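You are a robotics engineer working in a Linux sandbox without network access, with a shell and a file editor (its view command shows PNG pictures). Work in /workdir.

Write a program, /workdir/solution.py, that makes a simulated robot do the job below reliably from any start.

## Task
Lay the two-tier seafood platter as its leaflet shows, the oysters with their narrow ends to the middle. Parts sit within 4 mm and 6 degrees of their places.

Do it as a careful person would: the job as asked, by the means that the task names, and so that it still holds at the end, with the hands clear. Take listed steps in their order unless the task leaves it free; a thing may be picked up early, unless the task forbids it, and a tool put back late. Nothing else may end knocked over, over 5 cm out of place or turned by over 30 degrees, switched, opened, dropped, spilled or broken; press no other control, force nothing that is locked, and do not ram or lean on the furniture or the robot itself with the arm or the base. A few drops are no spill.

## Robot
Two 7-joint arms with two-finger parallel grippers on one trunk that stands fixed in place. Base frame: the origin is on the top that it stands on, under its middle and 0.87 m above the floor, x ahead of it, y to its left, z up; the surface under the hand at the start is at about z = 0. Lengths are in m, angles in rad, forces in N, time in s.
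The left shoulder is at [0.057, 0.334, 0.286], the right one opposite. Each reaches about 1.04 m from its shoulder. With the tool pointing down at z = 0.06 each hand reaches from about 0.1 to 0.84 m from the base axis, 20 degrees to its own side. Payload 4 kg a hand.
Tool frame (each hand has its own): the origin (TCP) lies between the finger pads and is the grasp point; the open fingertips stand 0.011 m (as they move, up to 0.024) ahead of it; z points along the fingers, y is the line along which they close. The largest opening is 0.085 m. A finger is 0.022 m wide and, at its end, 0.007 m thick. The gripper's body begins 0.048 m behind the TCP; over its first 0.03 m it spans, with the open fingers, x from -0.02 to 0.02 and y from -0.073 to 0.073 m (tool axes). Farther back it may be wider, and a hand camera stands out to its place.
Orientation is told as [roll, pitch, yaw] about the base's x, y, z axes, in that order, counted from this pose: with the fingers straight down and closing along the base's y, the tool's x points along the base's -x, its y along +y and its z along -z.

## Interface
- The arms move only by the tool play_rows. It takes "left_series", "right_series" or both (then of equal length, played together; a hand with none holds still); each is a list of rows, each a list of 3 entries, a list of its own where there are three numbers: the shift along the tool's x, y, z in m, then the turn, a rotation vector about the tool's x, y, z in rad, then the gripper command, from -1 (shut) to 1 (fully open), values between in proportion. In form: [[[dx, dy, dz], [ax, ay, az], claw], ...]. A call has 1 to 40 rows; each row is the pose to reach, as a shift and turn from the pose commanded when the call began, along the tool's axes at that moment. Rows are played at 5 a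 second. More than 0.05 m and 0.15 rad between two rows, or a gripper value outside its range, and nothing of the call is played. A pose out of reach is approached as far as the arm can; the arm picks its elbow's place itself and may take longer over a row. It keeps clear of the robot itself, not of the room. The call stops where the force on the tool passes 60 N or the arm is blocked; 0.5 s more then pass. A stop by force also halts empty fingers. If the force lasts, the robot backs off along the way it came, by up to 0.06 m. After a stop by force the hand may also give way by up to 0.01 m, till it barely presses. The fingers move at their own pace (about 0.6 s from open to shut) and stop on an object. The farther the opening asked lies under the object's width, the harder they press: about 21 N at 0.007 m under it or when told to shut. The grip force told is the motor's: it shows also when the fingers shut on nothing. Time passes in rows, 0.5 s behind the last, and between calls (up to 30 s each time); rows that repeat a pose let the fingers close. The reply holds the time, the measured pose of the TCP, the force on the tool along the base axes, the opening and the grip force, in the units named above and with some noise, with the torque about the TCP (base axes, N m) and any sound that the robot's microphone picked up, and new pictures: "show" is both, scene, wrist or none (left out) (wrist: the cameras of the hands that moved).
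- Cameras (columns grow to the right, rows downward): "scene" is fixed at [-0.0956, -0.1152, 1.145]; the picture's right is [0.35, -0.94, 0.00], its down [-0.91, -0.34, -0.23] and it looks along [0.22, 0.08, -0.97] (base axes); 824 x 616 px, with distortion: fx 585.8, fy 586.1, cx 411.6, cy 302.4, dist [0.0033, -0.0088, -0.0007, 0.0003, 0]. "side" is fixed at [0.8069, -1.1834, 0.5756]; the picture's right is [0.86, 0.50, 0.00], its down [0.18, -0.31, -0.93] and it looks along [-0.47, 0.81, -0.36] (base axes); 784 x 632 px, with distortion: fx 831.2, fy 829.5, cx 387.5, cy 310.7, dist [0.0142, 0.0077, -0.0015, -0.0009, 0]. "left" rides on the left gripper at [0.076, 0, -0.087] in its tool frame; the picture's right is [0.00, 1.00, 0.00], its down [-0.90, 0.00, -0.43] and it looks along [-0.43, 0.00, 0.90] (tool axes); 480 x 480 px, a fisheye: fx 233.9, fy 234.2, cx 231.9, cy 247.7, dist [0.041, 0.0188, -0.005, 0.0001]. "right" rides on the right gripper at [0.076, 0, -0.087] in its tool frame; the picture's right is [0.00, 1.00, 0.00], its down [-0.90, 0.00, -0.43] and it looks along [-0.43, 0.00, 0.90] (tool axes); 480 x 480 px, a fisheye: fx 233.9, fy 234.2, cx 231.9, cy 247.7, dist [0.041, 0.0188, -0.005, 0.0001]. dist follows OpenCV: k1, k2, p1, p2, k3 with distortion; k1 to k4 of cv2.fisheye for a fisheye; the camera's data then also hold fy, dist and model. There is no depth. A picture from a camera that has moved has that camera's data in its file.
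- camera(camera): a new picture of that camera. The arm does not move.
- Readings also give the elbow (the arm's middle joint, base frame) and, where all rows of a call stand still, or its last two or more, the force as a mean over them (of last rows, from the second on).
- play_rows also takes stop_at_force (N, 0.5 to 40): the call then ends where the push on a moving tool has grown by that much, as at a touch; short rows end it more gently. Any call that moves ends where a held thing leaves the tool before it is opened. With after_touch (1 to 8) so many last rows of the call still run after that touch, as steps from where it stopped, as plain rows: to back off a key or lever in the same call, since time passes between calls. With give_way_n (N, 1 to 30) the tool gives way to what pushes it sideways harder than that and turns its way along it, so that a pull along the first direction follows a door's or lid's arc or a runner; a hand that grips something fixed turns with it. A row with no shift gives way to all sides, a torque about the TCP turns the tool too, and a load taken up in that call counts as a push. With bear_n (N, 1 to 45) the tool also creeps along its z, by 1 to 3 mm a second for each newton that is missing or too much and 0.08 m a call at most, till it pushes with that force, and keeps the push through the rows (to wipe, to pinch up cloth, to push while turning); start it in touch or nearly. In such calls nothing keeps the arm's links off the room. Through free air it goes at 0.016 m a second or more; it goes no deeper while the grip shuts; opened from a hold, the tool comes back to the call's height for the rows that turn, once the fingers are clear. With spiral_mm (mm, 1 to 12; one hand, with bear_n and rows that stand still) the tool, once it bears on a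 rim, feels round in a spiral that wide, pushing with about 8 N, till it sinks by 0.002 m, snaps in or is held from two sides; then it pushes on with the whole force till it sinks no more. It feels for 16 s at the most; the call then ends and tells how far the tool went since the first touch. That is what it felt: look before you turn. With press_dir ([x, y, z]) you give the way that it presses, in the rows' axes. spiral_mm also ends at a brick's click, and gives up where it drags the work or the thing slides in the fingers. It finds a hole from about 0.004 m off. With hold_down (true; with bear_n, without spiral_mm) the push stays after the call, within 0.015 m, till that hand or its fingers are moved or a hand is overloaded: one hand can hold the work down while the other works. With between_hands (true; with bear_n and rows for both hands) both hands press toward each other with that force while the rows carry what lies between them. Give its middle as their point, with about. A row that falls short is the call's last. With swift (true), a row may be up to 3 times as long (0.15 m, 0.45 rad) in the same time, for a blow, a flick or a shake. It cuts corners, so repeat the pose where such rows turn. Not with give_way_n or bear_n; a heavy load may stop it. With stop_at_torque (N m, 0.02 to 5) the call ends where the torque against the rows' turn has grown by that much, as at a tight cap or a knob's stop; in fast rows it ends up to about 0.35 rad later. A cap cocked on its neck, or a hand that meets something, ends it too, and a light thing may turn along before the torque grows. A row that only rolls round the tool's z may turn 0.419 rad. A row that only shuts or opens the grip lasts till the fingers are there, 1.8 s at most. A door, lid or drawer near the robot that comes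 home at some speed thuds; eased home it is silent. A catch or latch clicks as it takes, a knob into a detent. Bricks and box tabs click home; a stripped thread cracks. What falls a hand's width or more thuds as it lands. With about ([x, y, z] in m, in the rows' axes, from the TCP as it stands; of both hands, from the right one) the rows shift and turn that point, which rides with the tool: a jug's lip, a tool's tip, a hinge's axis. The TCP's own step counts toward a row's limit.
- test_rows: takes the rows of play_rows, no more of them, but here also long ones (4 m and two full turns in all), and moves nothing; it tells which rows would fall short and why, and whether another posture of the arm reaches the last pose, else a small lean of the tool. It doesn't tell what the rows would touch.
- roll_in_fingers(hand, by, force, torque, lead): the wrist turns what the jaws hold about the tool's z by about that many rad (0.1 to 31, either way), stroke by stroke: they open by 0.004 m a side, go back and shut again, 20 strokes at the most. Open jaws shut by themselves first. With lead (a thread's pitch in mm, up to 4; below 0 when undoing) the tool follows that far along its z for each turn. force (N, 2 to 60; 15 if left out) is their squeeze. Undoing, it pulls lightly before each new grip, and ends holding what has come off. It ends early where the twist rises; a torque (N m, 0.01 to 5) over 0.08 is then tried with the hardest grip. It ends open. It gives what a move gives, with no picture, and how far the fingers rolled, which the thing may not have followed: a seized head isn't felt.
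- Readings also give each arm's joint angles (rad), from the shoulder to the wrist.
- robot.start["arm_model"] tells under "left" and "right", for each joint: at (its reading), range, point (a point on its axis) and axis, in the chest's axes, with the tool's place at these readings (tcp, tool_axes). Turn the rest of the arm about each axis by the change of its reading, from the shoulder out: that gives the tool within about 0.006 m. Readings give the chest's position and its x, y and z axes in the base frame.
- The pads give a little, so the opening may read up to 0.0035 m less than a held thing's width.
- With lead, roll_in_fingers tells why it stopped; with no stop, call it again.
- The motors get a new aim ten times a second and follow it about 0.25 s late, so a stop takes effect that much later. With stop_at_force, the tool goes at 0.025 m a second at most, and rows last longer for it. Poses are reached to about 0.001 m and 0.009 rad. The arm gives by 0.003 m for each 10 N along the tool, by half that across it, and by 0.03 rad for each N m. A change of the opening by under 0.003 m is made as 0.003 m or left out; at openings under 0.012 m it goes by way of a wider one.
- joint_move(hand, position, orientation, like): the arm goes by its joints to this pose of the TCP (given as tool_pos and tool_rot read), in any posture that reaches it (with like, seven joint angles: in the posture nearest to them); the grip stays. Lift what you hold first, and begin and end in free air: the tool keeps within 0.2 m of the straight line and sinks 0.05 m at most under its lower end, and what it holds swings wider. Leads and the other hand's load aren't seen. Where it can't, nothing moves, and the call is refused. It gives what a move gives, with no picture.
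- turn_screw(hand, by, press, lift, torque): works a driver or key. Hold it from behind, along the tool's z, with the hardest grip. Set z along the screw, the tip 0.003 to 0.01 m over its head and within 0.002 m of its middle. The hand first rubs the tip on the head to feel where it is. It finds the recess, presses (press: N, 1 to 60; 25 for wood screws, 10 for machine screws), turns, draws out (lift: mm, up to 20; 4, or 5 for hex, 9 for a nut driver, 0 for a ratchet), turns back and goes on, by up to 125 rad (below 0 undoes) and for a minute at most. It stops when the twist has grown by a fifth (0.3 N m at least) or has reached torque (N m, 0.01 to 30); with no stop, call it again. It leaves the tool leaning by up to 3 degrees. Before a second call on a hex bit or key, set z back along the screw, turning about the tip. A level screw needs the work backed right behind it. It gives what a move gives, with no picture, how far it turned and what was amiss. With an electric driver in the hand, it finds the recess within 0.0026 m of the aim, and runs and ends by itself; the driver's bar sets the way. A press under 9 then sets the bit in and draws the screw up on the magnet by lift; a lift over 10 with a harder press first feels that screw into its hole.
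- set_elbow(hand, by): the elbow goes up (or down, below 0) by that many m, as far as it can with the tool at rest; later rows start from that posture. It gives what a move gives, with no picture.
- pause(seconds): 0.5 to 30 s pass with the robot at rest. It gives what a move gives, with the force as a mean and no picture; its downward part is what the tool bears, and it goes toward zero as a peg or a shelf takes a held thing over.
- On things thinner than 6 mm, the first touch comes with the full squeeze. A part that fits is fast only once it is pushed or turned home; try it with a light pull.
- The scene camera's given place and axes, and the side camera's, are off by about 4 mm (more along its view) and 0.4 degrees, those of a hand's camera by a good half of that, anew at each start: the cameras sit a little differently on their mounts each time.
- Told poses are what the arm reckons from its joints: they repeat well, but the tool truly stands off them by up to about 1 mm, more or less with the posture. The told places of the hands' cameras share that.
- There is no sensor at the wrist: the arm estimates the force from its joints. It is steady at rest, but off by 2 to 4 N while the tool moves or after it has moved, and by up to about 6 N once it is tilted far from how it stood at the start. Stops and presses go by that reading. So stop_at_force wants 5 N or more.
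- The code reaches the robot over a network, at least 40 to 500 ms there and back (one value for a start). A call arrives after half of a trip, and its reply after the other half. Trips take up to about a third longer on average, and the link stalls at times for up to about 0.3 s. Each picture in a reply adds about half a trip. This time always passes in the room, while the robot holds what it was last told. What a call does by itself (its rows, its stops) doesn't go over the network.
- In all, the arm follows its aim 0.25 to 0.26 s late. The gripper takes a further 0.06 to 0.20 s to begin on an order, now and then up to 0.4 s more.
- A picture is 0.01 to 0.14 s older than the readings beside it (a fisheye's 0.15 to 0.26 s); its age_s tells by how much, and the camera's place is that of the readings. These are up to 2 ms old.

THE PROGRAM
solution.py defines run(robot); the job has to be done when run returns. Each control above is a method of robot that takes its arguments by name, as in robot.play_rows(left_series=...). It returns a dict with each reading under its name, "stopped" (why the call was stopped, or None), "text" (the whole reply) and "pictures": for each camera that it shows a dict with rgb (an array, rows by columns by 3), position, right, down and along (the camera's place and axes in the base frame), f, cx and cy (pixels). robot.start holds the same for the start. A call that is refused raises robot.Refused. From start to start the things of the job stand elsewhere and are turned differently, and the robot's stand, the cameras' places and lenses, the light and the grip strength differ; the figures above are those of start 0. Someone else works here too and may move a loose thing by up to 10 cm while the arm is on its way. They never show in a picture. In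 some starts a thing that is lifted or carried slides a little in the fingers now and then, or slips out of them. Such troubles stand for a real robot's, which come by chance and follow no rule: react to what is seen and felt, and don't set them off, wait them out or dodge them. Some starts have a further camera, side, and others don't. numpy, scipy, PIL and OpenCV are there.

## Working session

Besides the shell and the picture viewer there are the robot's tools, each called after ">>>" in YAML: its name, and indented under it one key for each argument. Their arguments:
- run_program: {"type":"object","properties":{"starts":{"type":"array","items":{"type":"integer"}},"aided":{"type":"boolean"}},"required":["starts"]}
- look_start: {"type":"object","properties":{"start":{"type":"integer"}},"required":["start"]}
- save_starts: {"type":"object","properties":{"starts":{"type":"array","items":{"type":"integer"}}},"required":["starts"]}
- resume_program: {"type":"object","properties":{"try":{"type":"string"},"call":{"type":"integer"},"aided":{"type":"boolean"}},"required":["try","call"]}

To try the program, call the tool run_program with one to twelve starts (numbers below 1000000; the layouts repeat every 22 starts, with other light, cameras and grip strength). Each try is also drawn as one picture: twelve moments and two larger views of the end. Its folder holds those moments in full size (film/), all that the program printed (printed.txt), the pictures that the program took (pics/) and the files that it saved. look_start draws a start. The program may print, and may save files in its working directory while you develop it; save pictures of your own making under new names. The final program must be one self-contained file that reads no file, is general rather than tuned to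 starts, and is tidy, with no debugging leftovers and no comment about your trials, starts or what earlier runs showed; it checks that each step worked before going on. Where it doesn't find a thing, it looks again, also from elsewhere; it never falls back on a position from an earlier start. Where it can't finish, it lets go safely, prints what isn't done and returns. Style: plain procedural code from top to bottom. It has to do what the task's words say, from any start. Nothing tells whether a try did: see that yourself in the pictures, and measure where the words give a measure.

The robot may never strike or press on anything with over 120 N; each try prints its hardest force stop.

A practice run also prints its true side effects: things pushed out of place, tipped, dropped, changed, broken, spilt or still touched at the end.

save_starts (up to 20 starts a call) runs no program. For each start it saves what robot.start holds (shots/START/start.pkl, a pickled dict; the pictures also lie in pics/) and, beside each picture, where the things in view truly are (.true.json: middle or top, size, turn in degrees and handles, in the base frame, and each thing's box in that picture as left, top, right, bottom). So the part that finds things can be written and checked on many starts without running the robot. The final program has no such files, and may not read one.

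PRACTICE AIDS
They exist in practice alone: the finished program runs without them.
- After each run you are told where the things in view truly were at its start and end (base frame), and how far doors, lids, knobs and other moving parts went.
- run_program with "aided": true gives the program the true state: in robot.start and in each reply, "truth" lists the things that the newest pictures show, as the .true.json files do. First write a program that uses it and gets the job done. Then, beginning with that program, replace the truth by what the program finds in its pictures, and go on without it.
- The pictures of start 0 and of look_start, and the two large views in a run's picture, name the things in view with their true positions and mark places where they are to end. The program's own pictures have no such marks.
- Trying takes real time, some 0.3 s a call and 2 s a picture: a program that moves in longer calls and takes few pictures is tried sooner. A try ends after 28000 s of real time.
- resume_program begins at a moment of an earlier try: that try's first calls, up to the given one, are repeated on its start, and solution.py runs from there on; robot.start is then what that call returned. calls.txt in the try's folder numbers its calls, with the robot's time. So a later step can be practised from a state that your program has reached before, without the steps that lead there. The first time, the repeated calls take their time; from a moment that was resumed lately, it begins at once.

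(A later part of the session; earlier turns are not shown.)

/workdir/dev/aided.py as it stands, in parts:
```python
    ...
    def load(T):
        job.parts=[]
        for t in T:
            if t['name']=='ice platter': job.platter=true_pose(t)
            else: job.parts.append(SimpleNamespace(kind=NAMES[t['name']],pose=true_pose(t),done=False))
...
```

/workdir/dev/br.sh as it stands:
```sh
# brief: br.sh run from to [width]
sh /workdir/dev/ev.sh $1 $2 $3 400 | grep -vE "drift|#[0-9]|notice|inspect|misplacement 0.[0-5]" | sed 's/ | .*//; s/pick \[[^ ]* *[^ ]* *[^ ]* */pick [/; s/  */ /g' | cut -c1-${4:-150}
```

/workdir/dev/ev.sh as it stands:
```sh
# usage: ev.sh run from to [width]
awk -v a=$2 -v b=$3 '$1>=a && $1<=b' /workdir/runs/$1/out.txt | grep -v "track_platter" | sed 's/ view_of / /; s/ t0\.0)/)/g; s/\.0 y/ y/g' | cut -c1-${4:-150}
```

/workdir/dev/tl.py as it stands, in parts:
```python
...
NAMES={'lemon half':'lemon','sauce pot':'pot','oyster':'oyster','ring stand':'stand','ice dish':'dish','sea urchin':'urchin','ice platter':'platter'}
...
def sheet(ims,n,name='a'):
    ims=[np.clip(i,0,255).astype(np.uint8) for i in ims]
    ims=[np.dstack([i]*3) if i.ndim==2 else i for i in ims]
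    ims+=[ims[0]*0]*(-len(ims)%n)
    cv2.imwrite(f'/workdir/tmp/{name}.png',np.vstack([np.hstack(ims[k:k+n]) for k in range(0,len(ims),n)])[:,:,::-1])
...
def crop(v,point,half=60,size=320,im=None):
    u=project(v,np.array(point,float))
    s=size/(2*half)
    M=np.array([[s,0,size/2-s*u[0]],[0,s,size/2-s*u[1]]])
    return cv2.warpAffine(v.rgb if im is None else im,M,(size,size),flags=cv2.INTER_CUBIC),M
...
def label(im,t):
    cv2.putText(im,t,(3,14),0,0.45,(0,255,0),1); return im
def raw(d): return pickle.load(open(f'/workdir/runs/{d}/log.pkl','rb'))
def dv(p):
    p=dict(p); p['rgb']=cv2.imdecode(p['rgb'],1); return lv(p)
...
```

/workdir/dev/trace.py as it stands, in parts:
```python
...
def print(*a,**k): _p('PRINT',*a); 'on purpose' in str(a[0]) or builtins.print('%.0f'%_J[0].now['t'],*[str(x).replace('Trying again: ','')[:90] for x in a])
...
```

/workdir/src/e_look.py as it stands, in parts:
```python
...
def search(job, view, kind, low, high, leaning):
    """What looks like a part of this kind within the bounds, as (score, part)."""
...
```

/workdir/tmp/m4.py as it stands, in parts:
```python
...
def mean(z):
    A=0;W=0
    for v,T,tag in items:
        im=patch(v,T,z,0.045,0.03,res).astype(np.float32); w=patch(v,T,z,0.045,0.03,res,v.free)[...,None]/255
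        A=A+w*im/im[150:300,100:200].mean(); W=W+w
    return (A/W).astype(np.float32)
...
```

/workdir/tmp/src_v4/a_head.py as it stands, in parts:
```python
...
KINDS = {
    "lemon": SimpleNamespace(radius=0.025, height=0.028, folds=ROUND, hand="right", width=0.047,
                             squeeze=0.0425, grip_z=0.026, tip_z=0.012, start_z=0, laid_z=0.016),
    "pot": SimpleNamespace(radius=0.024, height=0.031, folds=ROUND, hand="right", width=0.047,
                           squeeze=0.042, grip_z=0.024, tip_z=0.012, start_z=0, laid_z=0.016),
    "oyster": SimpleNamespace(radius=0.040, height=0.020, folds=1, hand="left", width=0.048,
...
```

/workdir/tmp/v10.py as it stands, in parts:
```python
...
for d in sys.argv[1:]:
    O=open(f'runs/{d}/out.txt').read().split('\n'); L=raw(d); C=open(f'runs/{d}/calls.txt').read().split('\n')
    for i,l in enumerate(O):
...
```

```bash
cd /workdir; sh dev/br.sh 015_start105 1030 2600 170 | grep -v spot_platter; echo; sh dev/br.sh 015_start106 690 1500 170 | grep -v spot_platter
```

```text
1034.2 PRINT DROP plain urchin z0.14 went 40 r184 z0.014 tilt 180
1034.2 PRINT Trying again: dropped on purpose
1063.5 locate_tumbled urchin:0.68(439.6,144.0,28.2 y2.2 t146.5) TRUE d[1. 1. 3.] y113.0 t180
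1063.5 examine True urchin (439.6,144.0,28.2 y2.2 t146.5) TRUE d[1. 1. 3.] y113.0 t180
1080.7 approach urchin (439.6,144.0,28.2 y2.2 t146.5) left pick [1.001 0. 0. ] place [ 0.315 0.257 0.032 4.142 1.047 -0. ] cost 10.6 w46 gt87
1097.0 take_hold urchin 42.1 0.0456 7.4 TRUE d[2. 3. 3.] y113.0 t180
1114.3 glide stopped in row 12 (left hand): the arm was blocked (arm near the robot's body); the commanded pose is now the measured one
1125.4 lower -3.0 [0.0, -1.8, 2.1]
1129.5 move_part *urchin:0.09(322.4,247.9,4 y145.0)
1129.5 make_room urchin
1186.7 locate_tumbled urchin:0.69(334.2,285.5,30.3 y-11.1 t177.3) TRUE d[ 1. 0. -1.] y-75.0 t180
1186.7 examine True urchin (334.2,285.5,30.3 y-11.1 t177.3) TRUE d[ 1. 0. -1.] y-75.0 t180
1219.8 approach urchin (334.2,285.5,30.3 y-11.1 t177.3) left pick [0.027 -2.273 1.047 -0. ] place [ 0.274 0.267 0.036 -3.844 -0.785 -0. ] cost 9.4 w46 gt73
1236.7 take_hold urchin 42.2 0.0456 8.4 TRUE d[ 1. 0. -1.] y-75.0 t180
1253.8 lower -0.7 [1.3, 0.7, -0.4]
1257.7 move_part *urchin:0.05(277.7,271.1,4 y-144.9)
1257.7 make_room urchin
1315.1 locate_by_top 2 urchin:0.72(246.7,303.1,3.2 y23.0 t57.4)
1315.1 locate_tumbled urchin:0.65(255.3,287.5,29.4 y29.0 t100.4) TRUE d[ 1. 0. -0.] y-121.0 t78
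1315.1 examine True urchin (246.7,303.1,3.2 y23.0 t57.4) TRUE d[-10. 16. -16.] y-121.0 t78
1327.7 approach urchin (246.7,303.1,3.2 y23.0 t57.4) left pick [0.028 -0.891 0.524 0. ] place [ 0.209 0.252 0.031 -3.248 -0.478 0. ] cost 2.8 w46 gt0
1341.1 PRINT Trying again: the urchin is no longer there
1411.6 locate_tumbled urchin:0.62(254.8,286.9,28.9 y47.9 t99.6) TRUE d[ 1. -0. -0.] y-121.0 t78
1411.6 examine True urchin (254.8,286.9,28.9 y47.9 t99.6) TRUE d[ 1. -0. -0.] y-121.0 t78
1451.8 approach urchin (254.8,286.9,28.9 y47.9 t99.6) left pick [0.035 -0.738 1.047 -0. ] place [ 0.193 0.297 0.031 -3.095 -0.524 -0. ] cost 3.9 w47 gt10
1469.7 holding True 0.0441 11.3
1469.7 take_hold urchin 39.5 0.0441 11.3 TRUE d[ 1. 1. -0.] y-121.0 t78
1482.0 holding True 0.0437 12.3
1485.3 holding True 0.0437 12.2
1485.3 lower 0.7 [0.9, 0.9, -0.9]
1489.1 move_part *urchin:0.15(194.4,291.8,4 y-81.4)
1489.1 make_room urchin
1524.5 locate_tumbled urchin:0.71(187.6,297.4,29 y-4.8 t171.0) TRUE d[-0. -2. -2.] y48.0 t180
1524.5 examine True urchin (187.6,297.4,29 y-4.8 t171.0) TRUE d[-0. -2. -2.] y48.0 t180
1562.9 approach urchin (187.6,297.4,29 y-4.8 t171.0) left pick [0.024 -1.52 1.047 -0. ] place [ 0.209 0.228 0.036 -3.091 -0.785 -0. ] cost 10.2 w46 gt71
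1579.7 take_hold urchin 41.8 0.0445 7.4 TRUE d[ 0. -1. -2.] y48.0 t180
1596.5 lower 0.5 [1.3, 1.1, -1.2]
1600.4 move_part *urchin:0.06(202.3,219.2,4 y-92.1)
1600.4 make_room urchin
1656.9 locate_tumbled urchin:0.69(212.8,227.3,22.3 y-82.6 t78.1) TRUE d[ 1. -1. -2.] y-98.0 t78
1656.9 examine True urchin (212.8,227.3,22.3 y-82.6 t78.1) TRUE d[ 1. -1. -2.] y-98.0 t78
1679.5 approach urchin (406.3,230.2,4 y-11.9) left pick [1.047 0. 0. ] place [0.416 0.23 0.029 1.047 0. 0. ] cost 0.0 w47 gt0
1695.8 take_hold urchin 42.6 0.0456 7.1 TRUE d[ 0. -0. -1.] y-84.0 t1
1705.5 lower 0.2 [-1.7, 0.7, 0.1]
1709.2 move_part *urchin:1.00(416.1,230.4,4 y-10.9)
1709.2 make_room urchin
1726.9 locate_by_top 3 urchin:0.88(416.9,230.4,4 y-10.7)
1726.9 examine True urchin (416.9,230.4,4 y-10.7) TRUE d[ 1. -1. -1.] y-84.0 t0
1726.9 PRINT Trying again: the urchin cannot be reached
1742.1 misplacement 0.60 ('oyster', 198, 0.112) (256.7,-66.1,16 y-161.2)
1742.1 PRINT Trying again: the urchin cannot be reached
1756.9 PRINT Trying again: the urchin cannot be reached
1770.4 misplacement 0.63 ('oyster', 198, 0.112) (256.6,-65.7,16 y-161.1)
1770.4 PRINT Trying again: the urchin cannot be reached
1783.8 PRINT Trying again: the urchin cannot be reached
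1798.0 misplacement 0.61 ('oyster', 198, 0.112) (256.7,-66.0,16 y-160.9)
1798.0 PRINT Trying again: the urchin cannot be reached
1810.5 PRINT Trying again: the urchin cannot be reached
1823.2 PRINT Trying again: the urchin cannot be reached
1835.9 PRINT Trying again: the urchin cannot be reached
1850.7 PRINT Stopping: the urchin cannot be reached
1853.5 PRINT Not laid: urchin, urchin
1853.5 cpu 230.808319925

 694.1 PRINT DROP plain oyster z0.09 went 98 r173 z0.02 tilt 73
 694.1 PRINT Trying again: dropped on purpose
 756.5 locate_tumbled oyster:0.39(564.7,97.2,12.3 y93.3 t85.7) TRUE d[112. 69. -13.] y-17.0 t0
 756.5 examine False oyster (447.6,136.7,16 y14.9) TRUE d[ 38. -89. 6.] y-16.0 t73
 756.5 PRINT Trying again: the oyster is not where it was
 928.2 locate_tumbled oyster:0.27(2.0,-52.9,15.8 y10.5 t85.1) TRUE d[-247. -68. -9.] y-161.0 t0
 928.2 examine False oyster (164.2,-110.4,0 y0.0) TRUE d[ -84. -135. -16.] y-161.0 t0
 997.6 locate_tumbled oyster:0.48(251.3,-557.2,29.5 y59.8 t84.2) TRUE d[-162. -534. 5.] y-53.0 t0
 997.6 examine True oyster (251.3,-557.2,29.5 y59.8 t84.2) TRUE d[-162. -534. 5.] y-53.0 t0
1043.3 approach oyster (247.0,-555.8,29.5 y59.5 t84.2) right pick [0.031 2.61 -0. 0. ] place [ 0.242 -0.397 0.026 6.537 1.047 0. ] cost 9.6 w73 gt24
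1056.6 PRINT Trying again: the oyster is no longer there
1113.0 locate_tumbled oyster:0.48(266.1,-554.7,36.2 y-159.2 t129.8) TRUE d[-150. -531. 4.] y-53.0 t0
1113.0 examine True oyster (266.1,-554.7,36.2 y-159.2 t129.8) TRUE d[-150. -531. 4.] y-53.0 t0
1144.6 approach oyster (266.1,-554.7,36.2 y-159.2 t129.8) right pick [0.032 2.458 -0. 0. ] place [ 0.264 -0.398 0.042 1.673 1.047 -0. ] cost 13.1 w67 gt70
1158.5 PRINT Trying again: the oyster is no longer there
1215.8 locate_tumbled oyster:0.47(269.6,-566.9,39.7 y23.6 t162.6) TRUE d[-149. -538. 4.] y-53.0 t0
1215.8 examine True oyster (269.6,-566.9,39.7 y23.6 t162.6) TRUE d[-149. -538. 4.] y-53.0 t0
1242.5 approach oyster (269.6,-566.9,39.7 y23.6 t162.6) right pick [0.037 -2.73 -0.785 -0. ] place [ 0.201 -0.4 0.049 -0.374 1.047 -0. ] cost 10.3 w47 gt60
1256.2 PRINT Trying again: the oyster is no longer there
1297.0 locate_tumbled oyster:0.46(278.9,-547.4,28.4 y178.9 t113.1) TRUE d[-141. -527. -2.] y-53.0 t0
1297.0 examine False oyster (270.4,-571.0,39.7 y23.6 t162.6) TRUE d[-149. -542. 4.] y-53.0 t0
1297.0 PRINT Trying again: the oyster is not where it was
1488.4 locate_tumbled oyster:0.29(196.8,-15.9,13.7 y119.5 t82.4) TRUE d[-43. -36. -11.] y-161.0 t0
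1488.4 examine False oyster (130.0,-150.4,0 y0.0) TRUE d[-118. -175. -16.] y-161.0 t0
```

```bash
cd /workdir; cat tmp/v9.py dev/all.py dev/tl.py tmp/ds.py tmp/t6.py | cut -c1-220
```

```text
exec(open('/workdir/dev/all.py').read())
ims=[]
for a in sys.argv[2:]:
    d,ns,*c=a.split(':'); L=raw(d)
    for n in map(int,ns.split(',')):
        v=dv(L[n])
        if c: x=[float(t) for t in c[0].split(',')]; im=crop(v,x[:3],x[3],360)[0]
        else: im=cv2.resize(v.rgb,(360,360))
        ims.append(label(im,f'{d} {n}'))
sheet(ims,int(sys.argv[1]))
import sys,glob
for f in sorted(glob.glob('/workdir/src/*.py'))+['/workdir/dev/tl.py']: exec(compile(open(f).read(),f,'exec'))
import pickle, json, glob, time
NAMES={'lemon half':'lemon','sauce pot':'pot','oyster':'oyster','ring stand':'stand','ice dish':'dish','sea urchin':'urchin','ice platter':'platter'}
def true_pose(t):
    yaw=np.radians(t['yaw']+(90 if t['name']=='ice platter' else 0))
    return make_pose([t['centre'][0],t['centre'][1],t['foot_top_z'][0] if t['tilt']<1 else t['centre'][2]-t['size'][2]/2],yaw*UP)
def load_start(i):
    s=pickle.load(open(f'/workdir/shots/{i}/start.pkl','rb')); T={}
    for f in glob.glob(f'/workdir/shots/{i}/pics/*.true.json'):
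        for t in json.load(open(f))['things']: T[(t['name'],tuple(t['centre']))]=t
    return s,list(T.values())
np.set_printoptions(precision=3,suppress=True,linewidth=200)
def load_log(d):
    L=pickle.load(open(f'/workdir/runs/{d}/log.pkl','rb'))
    for p in L: p['rgb']=cv2.imdecode(p['rgb'],1)
    return L
def truth_near(p,kind=None,near=None):
    kind=kind or p['kind']; near=p['near'] if near is None else near
    t=min((t for t in p['truth'] if NAMES[t['name']]==kind),key=lambda t:np.linalg.norm(true_pose(t)[:3,3]-near[:3,3]))
    return true_pose(t)
def patch(view,pose,z,hx,hy,res,img=None):
    a=-np.arange(-hx,hx,res)-res/2; b=-np.arange(-hy,hy,res)-res/2
    X=np.stack(np.broadcast_arrays(a[:,None],b[None,:],z),-1)
    uv=project(view,X@pose[:3,:3].T+pose[:3,3]).astype(np.float32)
    return cv2.remap(view.rgb if img is None else img,uv,None,cv2.INTER_CUBIC)
def sheet(ims,n,name='a'):
    ims=[np.clip(i,0,255).astype(np.uint8) for i in ims]
    ims=[np.dstack([i]*3) if i.ndim==2 else i for i in ims]
    ims+=[ims[0]*0]*(-len(ims)%n)
    cv2.imwrite(f'/workdir/tmp/{name}.png',np.vstack([np.hstack(ims[k:k+n]) for k in range(0,len(ims),n)])[:,:,::-1])
RUNS=['007_start0','007_start9','008_start5','008_start10','008_start11','008_start18']

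def vw(p,corr=None):
    if p['cam'] in HANDS:
        return make_view(p,np.eye(4) if corr is None else corr[p['cam']],tool_now(SimpleNamespace(now=p['read']),p['cam']),p['read'][p['cam']+'_opening'])
    return make_view(p,np.eye(4))
def err(P,T,folds=1):
    return np.r_[(P[:3,3]-T[:3,3])*1000,np.degrees(wrap(yaw_of(P)-yaw_of(T),2*np.pi/folds)),np.degrees(tilt_of(P))]
_C={}
def cv(d,p):
    """calibrated view, moved so that the platter is where the truth says"""
    if not _C: _C.update(pickle.load(open('/workdir/tmp/corr.pkl','rb')))
    v=vw(p,_C[d][0])
    if p['cam'] in HANDS:
        P=_C[d][1]; mean=(P['left'][:3,3]+P['right'][:3,3])/2*[1,1,0]
        v.pose=shifted(v.pose,mean-P[p['cam']][:3,3])
    return v
def overlay(v,kind,P,scale=2,im=None,col=(255,0,0)):
    if im is None: im=cv2.resize((255*(v.rgb/255)**0.8).astype(np.uint8),None,fx=scale,fy=scale,interpolation=cv2.INTER_CUBIC)
    eyes=transform(np.linalg.inv(P[None]),v.pose[None,:3,3])
    for f,w,line in marks(kind,eyes):
        if v.features[f].ndim==3:
            px=project(v,transform(P[None],line))[0]; px=(px[1:]+px[:-1])/2
            for q,ww in zip(px,np.broadcast_to(w,(1,len(px)))[0]):
                if ww: cv2.circle(im,tuple(((q+.5)*scale-.5).round().astype(int).tolist()),1,col,-1)
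    return im
def tcentre(p,kind,near):
    t=min((t for t in p['truth'] if NAMES[t['name']]==kind),key=lambda t:np.linalg.norm(true_pose(t)[:3,3]-near[:3,3]))
    return t

def tool(p): return tool_now(SimpleNamespace(now=p['read'],drift=dict.fromkeys(HANDS,np.zeros(3))),p['cam'])
def lv(p):
    if p['cam'] in HANDS: return make_view(p,p['pose'],tool(p),p['read'][p['cam']+'_opening'])
    return make_view(p,p['pose'])
def crop(v,point,half=60,size=320,im=None):
    u=project(v,np.array(point,float))
    s=size/(2*half)
    M=np.array([[s,0,size/2-s*u[0]],[0,s,size/2-s*u[1]]])
    return cv2.warpAffine(v.rgb if im is None else im,M,(size,size),flags=cv2.INTER_CUBIC),M
def draw(im,M,v,kind,P,col=(255,0,0)):
    eyes=transform(np.linalg.inv(P[None]),v.pose[None,:3,3])
    for f,w,line in marks(kind,eyes):
        if v.features[f].ndim==3:
            px=project(v,transform(P[None],line))[0]; px=(px[1:]+px[:-1])/2
            for q,ww in zip(px,np.broadcast_to(w,(1,len(px)))[0]):
                if ww: cv2.circle(im,tuple((M@np.r_[q,1]).round().astype(int).tolist()),1,col,-1)
    return im
def label(im,t):
    cv2.putText(im,t,(3,14),0,0.45,(0,255,0),1); return im
def raw(d): return pickle.load(open(f'/workdir/runs/{d}/log.pkl','rb'))
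def dv(p):
    p=dict(p); p['rgb']=cv2.imdecode(p['rgb'],1); return lv(p)
def in_sight(view,pose,s): return slant(view,pose)<s and sample(view.free, project(view, pose[None, :3, 3]))[0] > 0
def relook(p,platter=None):
    """the logged picture through the present look()"""
    q=dict(p); q['rgb']=cv2.imdecode(p['rgb'],1); h=p['cam']
    job=SimpleNamespace(now=p['read'],drift=dict.fromkeys(HANDS,np.zeros(3)),platter=p['platter'],parts=[Part(*x) for x in p['parts']],handled=set(),robot=SimpleNamespace(camera=lambda camera:{'pictures':{h:q}}),mount={h
    return job,look(job,h)
exec(open('/workdir/dev/all.py').read())
D={}
for d in sys.argv[1:]:
    L=raw(d)
    for n,p in enumerate(L):
        if p['cam'] not in HANDS or p['pose'][2,3]<0.26: continue
        for t in p['truth'] or []:
            k=NAMES[t['name']]; c=np.array(t['centre'])
            odd=k!='platter' and (t['tilt']>5 or min(abs(t['foot_top_z'][0]-z) for z in(0,.004,KINDS[k].laid_z))>0.002) and (c[2]<0.075 or k=='urchin' and np.linalg.norm(c[:2]-p['platter'][:2,3])<0.08)
            if odd and np.linalg.norm(p['pose'][:2,3]-c[:2])<0.22:
                D.setdefault((d,k,tuple(t['centre']),t['tilt'],t['yaw']),[]).append(dict(p,n=n))
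out={}
for key,ps in D.items():
    sel=[]
    for p in sorted(ps,key=lambda p:p['tag']=='inspect'):
        v=dv(p)
        if in_sight(v,make_pose(key[2]),2) and all(np.linalg.norm(p['pose'][:2,3]-q['pose'][:2,3])>0.13 for q in sel): sel.append(p)
        if len(sel)==3: break
    if len(sel)==3 and not any(k[:2]==key[:2] and abs(k[3]-key[3])<3 and np.linalg.norm(np.subtract(k[2],key[2]))<0.012 for k in out): out[key]=sel
pickle.dump(out,open('tmp/odd.pkl','wb'))
ims=[]
for i,(k,sel) in enumerate(out.items()):
    print(i,k[0][4:],*k[1:],[p['n'] for p in sel])
    if k[3]>25: ims+=[label(crop(dv(p),k[2],36,160)[0],f'{i} t{k[3]}') for p in sel]
sheet(ims,9)
exec(open('/workdir/tmp/pl.py').read().split("if __name__")[0])
D=pickle.load(open('tmp/odd.pkl','rb')); R={}
for i,(k,sel) in list(enumerate(D.items()))[int(sys.argv[1])::2]:
    views=[dv(p) for p in sel]; h=KINDS[k[1]].height/2; t0=time.time(); p=sel[0]
    job=mkjob(int(k[0].split('start')[1])%22); job.platter=p['platter']; job.parts=[Part(*x) for x in p['parts']]; job.handled={k[1]}
    job.parts=[q for q in job.parts if not(q.kind==k[1] and np.linalg.norm(middle_of(q)[:2]-k[2][:2])<0.025)]
    if not missing(job,k[1]):
        tr=[t['centre'] for t in p['truth']] if p['truth'] else [[.327,.475,0.014]]
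        c=[q for q in job.parts if q.kind==k[1] and not q.place and KDTree(tr).query(middle_of(q))[0]>0.006 and np.linalg.norm(q.pose[:2,3]-k[2][:2])<0.2]
        if c: job.parts.remove(min(c,key=lambda q:np.linalg.norm(q.pose[:2,3]-k[2][:2])))
    part=Part(k[1],make_pose(on_floor(job,k[1],np.array(k[2])+[0.043,-0.036,0]))); job.parts.append(part)
    views_round=lambda *a:views
    ok=examine(job,part); P=part.pose; t1=time.time()
    R[i]=(k,job,len(job.parts)-1)
    txt=''
    if ok:
        spots=roomy_spots(job,part,part); holds=makeshift_holds(job,part,spots); plans=plan_move(job,part,holds,HANDS)
        txt=f'{len(holds)} holds '+('NONE' if not plans else (lambda q:f'{q.hand} w{q.hold.width*1000:.0f} hc{q.hold.cost:.1f} p{np.degrees(q.pick[4]):.0f}>{np.degrees(q.place[4]):.0f} tilt{np.degrees(tilt_of(q.goal)):.0
    print(i,k[1],'true',k[3],k[4],'r%.0f'%(1000*np.linalg.norm(k[2][:2]-job.platter[:2,3])),ok,'fit %.0f %.0f'%(np.degrees(tilt_of(P)),np.degrees(yaw_of(P))),((P[:3]@[0,0,h,1]-k[2])*1000).round(),'%.0fs'%(t1-t0),'|',txt,
```

```bash
cd /workdir; cp tmp/odd.pkl tmp/odd_old.pkl; sed -e 's#tmp/odd.pkl#tmp/odd15.pkl#' tmp/ds.py > tmp/ds15.py; python3 tmp/ds15.py 015_start100 015_start101 015_start102 015_start103 015_start104 015_start105 015_start106 015_start107 015_start108 015_start109
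```

```text
0 start100 oyster (0.428, -0.103, 0.037) 4 -42.0 [70, 71, 72]
1 start100 oyster (0.414, 0.177, 0.026) 64 -26.0 [112, 113, 114]
2 start100 oyster (0.313, 0.078, 0.018) 29 -45.0 [136, 137, 138]
3 start100 urchin (0.259, -0.103, 0.05) 180 163.0 [193, 194, 207]
4 start101 stand (0.367, -0.206, 0.047) 85 -109.0 [94, 96, 97]
5 start102 lemon (0.42, 0.028, 0.039) 80 -140.0 [33, 34, 35]
6 start102 oyster (0.45, 0.29, 0.014) 22 53.0 [92, 95, 96]
7 start103 pot (0.34, -0.003, 0.04) 91 158.0 [27, 28, 29]
8 start104 urchin (0.373, 0.254, 0.014) 180 -13.0 [135, 145, 137]
9 start104 urchin (0.377, 0.323, 0.018) 180 17.0 [150, 151, 152]
10 start105 oyster (0.268, 0.164, 0.016) 30 -11.0 [62, 64, 65]
11 start105 oyster (0.347, 0.096, 0.057) 0 -25.0 [71, 72, 73]
12 start105 urchin (0.436, 0.136, 0.014) 180 113.0 [125, 128, 130]
13 start105 urchin (0.333, 0.285, 0.018) 180 -75.0 [135, 136, 137]
14 start105 urchin (0.264, 0.278, 0.027) 78 -121.0 [144, 145, 146]
15 start105 urchin (0.186, 0.298, 0.018) 180 48.0 [162, 163, 164]
16 start105 urchin (0.199, 0.228, 0.027) 78 -98.0 [170, 171, 172]
17 start106 lemon (0.292, 0.073, 0.035) 36 -102.0 [33, 34, 35]
18 start106 oyster (0.41, 0.226, 0.02) 73 -16.0 [77, 79, 140]
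19 start107 oyster (0.303, 0.048, 0.027) 6 137.0 [70, 71, 72]
20 start107 oyster (0.27, 0.195, 0.019) 0 -6.0 [95, 96, 97]
21 start108 oyster (0.328, 0.257, 0.017) 11 40.0 [56, 59, 60]
22 start108 stand (0.271, -0.138, 0.044) 80 3.0 [108, 113, 125]
23 start109 lemon (0.309, -0.403, 0.014) 180 157.0 [49, 52, 54]
24 start109 lemon (0.216, -0.359, 0.014) 180 -67.0 [59, 60, 61]
25 start109 oyster (0.322, 0.027, 0.028) 7 147.0 [108, 109, 110]
26 start109 oyster (0.474, -0.056, 0.046) 0 -48.0 [133, 134, 135]
```

View /workdir/tmp/a.png

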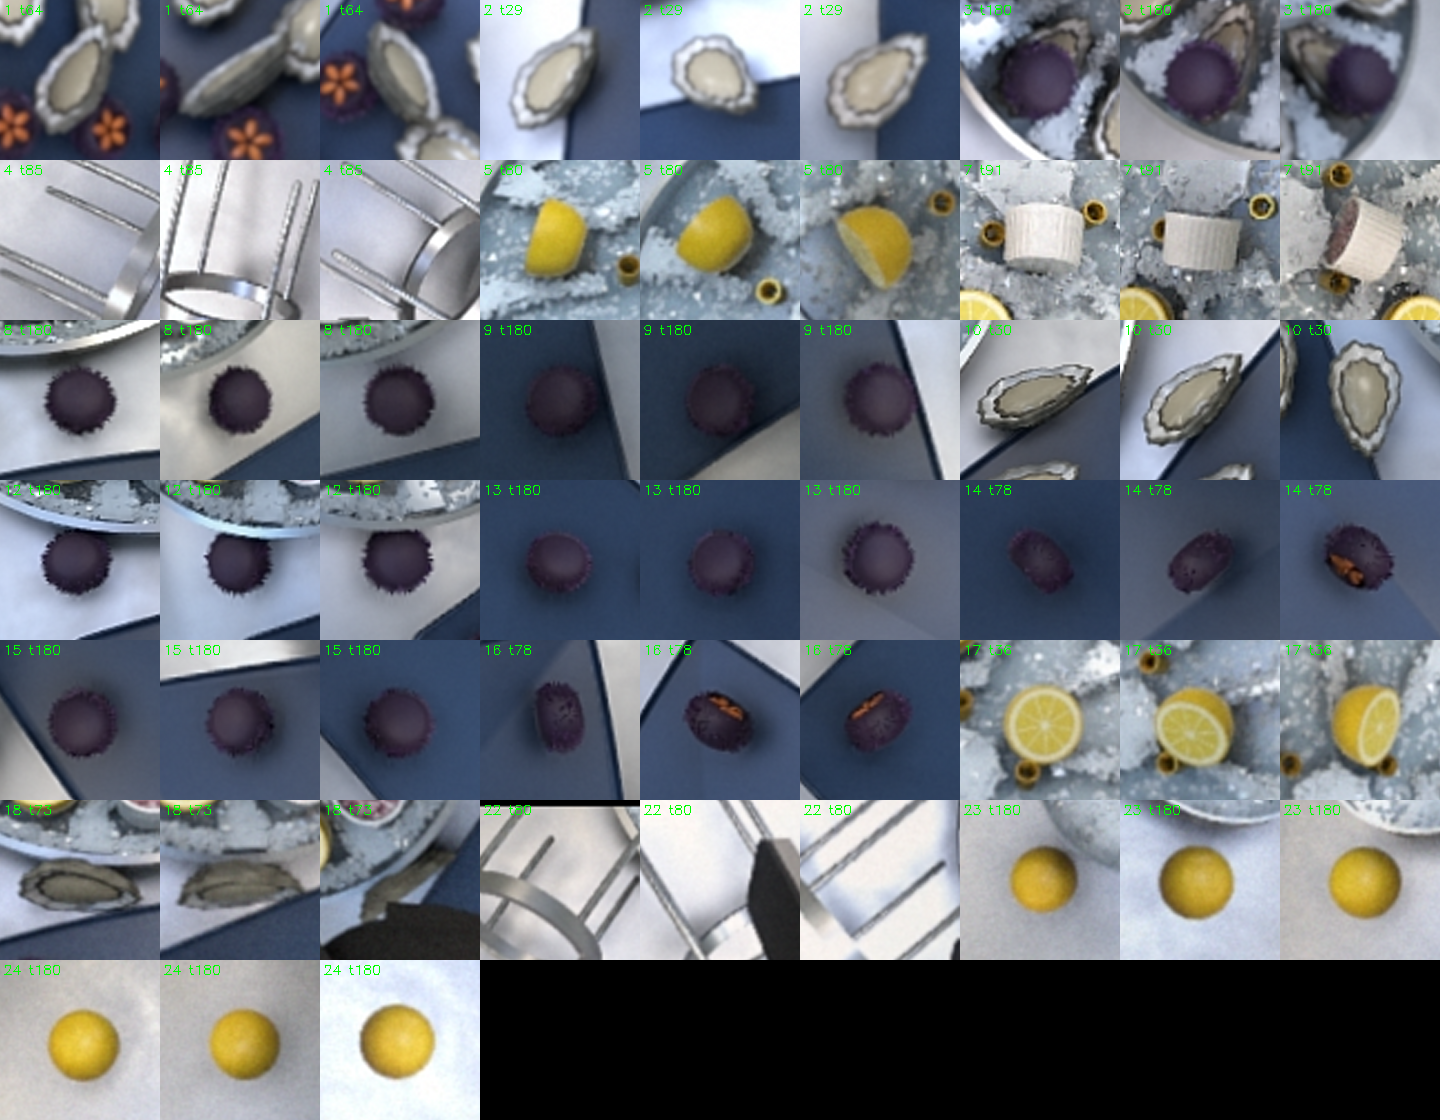

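```bash
cd /workdir; cat tmp/pl.py | cut -c1-260; python3 - <<'E'
import pickle
D=pickle.load(open('/workdir/tmp/odd.pkl','rb'))
for k,v in D.items(): print(k,[p['n'] for p in v], v[0]['truth'] is not None)
E
python3 - <<'E'
import json
print(json.load(open('/workdir/shots/0/pics/000_scene.true.json'))['things'][:2])
E
```

```text
exec(open('/workdir/dev/all.py').read())
def mkjob(i):
    s,T=load_start(i)
    job=SimpleNamespace(now=dict(s),arms={h:read_arm(s,h) for h in HANDS},parts=[],handled=set(),failed=[],tries={},rounds=0,opening=dict.fromkeys(HANDS, WIDE_OPEN), drift=dict.fromkeys(HANDS, np.zeros(3)))
    for t in T:
        if t['name']=='ice platter': job.platter=true_pose(t); job.platter=make_pose(job.platter[:3,3],wrap(yaw_of(job.platter),np.pi)*UP)
        else: job.parts.append(Part(NAMES[t['name']],true_pose(t)))
    job.middle=job.platter[:3,3]
    for h in HANDS: job.now[h+'_joint angles']=postures(job.arms[h],park_stance(job,h)[None],0)[0][0]
    return job
if __name__=='__main__':
  for i in map(int,sys.argv[1:]):
    job=mkjob(i)
    out=[];t0=time.time()
    for step in LEAFLET:
        free=list(step)
        for part in sorted([p for p in job.parts if p.kind in [f[0] for f in step]],key=lambda p:np.linalg.norm(p.pose[:2,3]-job.arms[KINDS[p.kind].hand].shoulder[:2])):
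            mine=[f for f in free if f[0]==part.kind]
            size=KINDS[part.kind]; goals=[goal_pose(job,f) for f in mine]
            plans=plan_move(job,part,[proper_hold(part.kind,goals)],[size.hand])
            if not plans or plans[0].cost>3.5: plans=plan_move(job,part,[proper_hold(part.kind,goals)],HANDS)
            if not plans: out.append(f'{part.kind}:NONE'); g=0
            else:
                p=plans[0]; g=np.argmin([apart(p.goal,q) for q in goals]); out.append(f'{part.kind[0]}:{p.hand[0].upper()}{np.degrees(p.pick[4]):.0f}/{p.cost:.1f}')
            part.pose=goal_pose(job,mine[g]); part.place=mine[g]; free.remove(mine[g])
    print(i,' '.join(out),f'{time.time()-t0:.0f}s',flush=True)
('013_start5', 'lemon', (0.361, 0.064, 0.039), 1, 163.0) [21, 22, 23] True
('013_start5', 'lemon', (0.4, 0.031, 0.034), 23, -23.0) [36, 37, 38] True
('013_start5', 'oyster', (0.267, 0.075, 0.036), 2, -147.0) [111, 112, 113] True
('013_start5', 'oyster', (0.27, 0.271, 0.015), 24, -30.0) [140, 141, 142] True
('013_start5', 'oyster', (0.264, 0.273, 0.017), 46, -22.0) [155, 156, 157] True
('013_start5', 'oyster', (0.254, 0.286, 0.019), 0, -21.0) [197, 198, 199] True
('013_start5', 'lemon', (0.403, 0.145, 0.032), 8, -16.0) [229, 234, 235] True
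('013_start5', 'urchin', (0.38, 0.154, 0.056), 8, -143.0) [234, 235, 237] True
('013_start5', 'urchin', (0.301, 0.265, 0.019), 33, -149.0) [257, 258, 259] True
('013_start5', 'urchin', (0.241, 0.258, 0.014), 180, -165.0) [285, 286, 288] True
('013_start5', 'urchin', (0.427, 0.238, 0.019), 31, -85.0) [295, 298, 299] True
('013_start7', 'lemon', (0.448, 0.082, 0.041), 11, 15.0) [48, 49, 50] True
('013_start7', 'pot', (0.388, 0.151, 0.032), 180, -27.0) [69, 70, 71] True
('013_start7', 'oyster', (0.299, 0.351, 0.026), 23, -30.0) [77, 79, 81] True
('013_start7', 'oyster', (0.322, 0.325, 0.018), 23, 5.0) [77, 79, 81] True
('013_start7', 'oyster', (0.305, 0.26, 0.016), 41, 2.0) [87, 91, 92] True
('013_start7', 'oyster', (0.306, 0.263, 0.015), 29, 6.0) [130, 133, 139] True
('013_start7', 'urchin', (0.435, 0.223, 0.018), 29, -139.0) [232, 235, 234] True
('013_start7', 'urchin', (0.403, 0.252, 0.014), 180, -174.0) [232, 235, 234] True
('013_start14', 'lemon', (0.364, 0.047, 0.037), 161, 0.0) [25, 26, 27] True
('013_start14', 'lemon', (0.28, -0.032, 0.038), 72, -179.0) [42, 43, 44] True
('013_start14', 'lemon', (0.235, -0.006, 0.041), 91, -109.0) [57, 58, 59] True
('013_start14', 'pot', (0.27, -0.02, 0.041), 0, -79.0) [57, 58, 59] True
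('013_start14', 'lemon', (0.343, 0.04, 0.037), 161, -5.0) [57, 58, 59] True
('013_start17', 'lemon', (0.355, -0.138, 0.033), 13, 160.0) [28, 30, 33] True
('013_start17', 'oyster', (0.294, 0.088, 0.032), 17, -131.0) [81, 83, 84] True
('013_start17', 'oyster', (0.332, -0.105, 0.039), 12, 78.0) [95, 96, 97] True
('013_start17', 'oyster', (0.332, -0.105, 0.035), 0, 78.0) [111, 112, 113] True
('013_start17', 'lemon', (0.296, -0.128, 0.038), 68, -48.0) [111, 112, 113] True
('013_start17', 'pot', (0.37, -0.152, 0.042), 67, -69.0) [155, 156, 157] True
('013_start17', 'lemon', (0.303, -0.125, 0.037), 61, -64.0) [155, 156, 157] True
('013_start17', 'oyster', (0.274, -0.035, 0.035), 0, 125.0) [250, 251, 252] True
('014_start35', 'oyster', (0.408, 0.367, 0.023), 65, -9.0) [77, 78, 79] False
('014_start35', 'oyster', (0.408, 0.367, 0.023), 66, -9.0) [80, 81, 82] False
[{'name': 'ice platter', 'centre': [0.358, 0.047, 0.017], 'size': [0.322, 0.322, 0.034], 'yaw': -92.0, 'tilt': 0, 'foot_top_z': [0.0, 0.034], 'box': [335, 119, 497, 270]}, {'name': 'ring stand', 'centre': [0.262, -0.195, 0.05], 'size': [0.102, 0.102, 0.1], 'yaw': -85.0, 'tilt': 0, 'foot_top_z': [0.0, 0.1], 'box': [491, 238, 548, 300]}]
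```

```bash
cd /workdir; cat > tmp/ds6.py <<'E'
exec(open('/workdir/dev/all.py').read())
import re
out={}
for d in sorted(glob.glob('/workdir/runs/015_*')):
    d=d.split('/')[-1]; L=raw(d); grp=[]
    for line in open(f'runs/{d}/out.txt'):
        m=re.search(r'view_of #(\d+) \w+ (\w+)',line)
        if m: grp=grp+[int(m[1])] if m[2]=='examine' else []
        m=re.search(r'([\d.]+) examine (True|False) (\w+)',line)
        if m and grp:
            kind=m[3]; ps=[dict(L[n],n=n) for n in grp]; grp=[]
            c0=np.mean([p['pose'][:2,3] for p in ps[:3]],0)
            T={tuple(t['centre']):t for p in ps for t in p['truth'] if NAMES[t['name']]==kind}
            for c,t in T.items():
                odd=(t['tilt']>5 or min(abs(t['foot_top_z'][0]-z) for z in(0,.004,KINDS[kind].laid_z))>0.002)
                if odd and np.linalg.norm(c0-c[:2])<0.17:
                    key=(d,kind,c,t['tilt'],t['yaw'],m[1])
                    if sum(k[:2]==key[:2] and np.linalg.norm(np.subtract(k[2],c))<0.01 for k in out)<2: out[key]=ps; print(len(out)-1,key,[p['n'] for p in ps],'off %.0f'%(1000*np.linalg.norm(c0-c[:2])))
L=raw('015_start100'); out[('015_start100','urchin',(0.259,-0.103,0.05),180,163,0)]=[dict(L[n],n=n) for n in range(len(L)) if L[n]['tag']=='examine' and 1822<L[n]['read']['t']<1883]
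print([p['n'] for p in list(out.values())[-1]])
pickle.dump(out,open('tmp/odd6.pkl','wb'))
E
python3 tmp/ds6.py
```

```text
0 ('015_start100', 'oyster', (0.428, -0.103, 0.037), 4, -42.0, '657.3') [73, 74, 75] off 83
1 ('015_start100', 'oyster', (0.414, 0.177, 0.026), 64, -26.0, '1099.1') [112, 113, 114, 115, 116, 117] off 48
2 ('015_start100', 'oyster', (0.313, 0.078, 0.018), 29, -45.0, '1387.8') [136, 137, 138] off 8
3 ('015_start101', 'stand', (0.367, -0.206, 0.047), 85, -109.0, '809.7') [96, 97, 98, 99, 100, 101] off 76
4 ('015_start101', 'stand', (0.367, -0.206, 0.047), 85, -109.0, '1020.1') [123, 124, 125, 126, 127, 128] off 90
5 ('015_start102', 'lemon', (0.42, 0.028, 0.039), 80, -140.0, '279.4') [33, 34, 35, 36, 37, 38] off 77
6 ('015_start102', 'oyster', (0.45, 0.29, 0.014), 22, 53.0, '797.0') [94, 95, 96, 97] off 19
7 ('015_start103', 'pot', (0.34, -0.003, 0.04), 91, 158.0, '284.1') [27, 28, 29, 30, 31, 32] off 23
8 ('015_start103', 'pot', (0.34, -0.003, 0.04), 91, 158.0, '384.8') [36, 37, 38, 39, 40, 41] off 11
9 ('015_start104', 'stand', (0.315, 0.019, 0.075), 0, 175.0, '688.8') [89, 90, 91] off 83
10 ('015_start104', 'urchin', (0.373, 0.254, 0.014), 180, -13.0, '1075.2') [143, 144, 145, 146] off 84
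11 ('015_start104', 'urchin', (0.377, 0.323, 0.018), 180, 17.0, '1175.4') [150, 151, 152, 153, 154] off 39
12 ('015_start105', 'oyster', (0.268, 0.164, 0.016), 30, -11.0, '578.0') [64, 65, 66] off 23
13 ('015_start105', 'oyster', (0.347, 0.096, 0.057), 0, -25.0, '657.0') [71, 72, 73, 74] off 15
14 ('015_start105', 'urchin', (0.436, 0.136, 0.014), 180, 113.0, '1063.5') [128, 129, 130, 131] off 31
15 ('015_start105', 'urchin', (0.333, 0.285, 0.018), 180, -75.0, '1186.7') [135, 136, 137, 138, 139, 140] off 69
16 ('015_start105', 'urchin', (0.264, 0.278, 0.027), 78, -121.0, '1315.1') [144, 145, 146, 147, 148, 149] off 31
17 ('015_start105', 'urchin', (0.264, 0.278, 0.027), 78, -121.0, '1411.6') [154, 155, 156, 157, 158] off 48
18 ('015_start105', 'urchin', (0.186, 0.298, 0.018), 180, 48.0, '1524.5') [162, 163, 164, 165, 166] off 24
19 ('015_start105', 'urchin', (0.199, 0.228, 0.027), 78, -98.0, '1656.9') [170, 171, 172, 173, 174, 175] off 32
20 ('015_start106', 'lemon', (0.292, 0.073, 0.035), 36, -102.0, '306.0') [33, 34, 35] off 2
21 ('015_start106', 'oyster', (0.41, 0.226, 0.02), 73, -16.0, '756.5') [79, 80, 81, 82, 83, 84] off 108
22 ('015_start107', 'oyster', (0.303, 0.048, 0.027), 6, 137.0, '546.3') [70, 71, 72] off 54
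23 ('015_start107', 'oyster', (0.27, 0.195, 0.019), 0, -6.0, '773.1') [95, 96, 97] off 21
24 ('015_start108', 'oyster', (0.328, 0.257, 0.017), 11, 40.0, '463.5') [58, 59, 60] off 56
25 ('015_start108', 'stand', (0.271, -0.138, 0.044), 80, 3.0, '900.2') [116, 117, 118, 119, 120, 121] off 142
26 ('015_start108', 'stand', (0.271, -0.138, 0.044), 80, 3.0, '1011.0') [133, 134, 135, 136, 137, 138] off 94
27 ('015_start109', 'lemon', (0.309, -0.403, 0.014), 180, 157.0, '451.2') [51, 52, 53, 54, 55] off 31
28 ('015_start109', 'lemon', (0.216, -0.359, 0.014), 180, -67.0, '564.9') [59, 60, 61, 62, 63, 64] off 56
29 ('015_start109', 'oyster', (0.322, 0.027, 0.028), 7, 147.0, '1036.9') [108, 109, 110] off 39
30 ('015_start109', 'oyster', (0.474, -0.056, 0.046), 0, -48.0, '1280.3') [133, 134, 135] off 22
31 ('015_start109', 'oyster', (0.474, -0.056, 0.046), 0, -48.0, '1335.8') [136, 137, 138, 139, 140, 141] off 27
[193, 194, 195, 196]
```

```bash
cd /workdir; cat > tmp/v10.py <<'E'
exec(open('/workdir/dev/all.py').read())
D=list(pickle.load(open('tmp/odd6.pkl','rb')).items()); ims=[]
for i in map(int,sys.argv[2:]):
    k,ps=D[i]
    row=[label(crop(dv(p),k[2],int(sys.argv[1]),230)[0],f"{i} #{p['n']}") for p in ps]
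    ims+=row+[row[0]*0]*(6-len(row))
sheet(ims,6)
E
python3 tmp/v10.py 45 21 1 16 17 19
```

```text
(no output)
```

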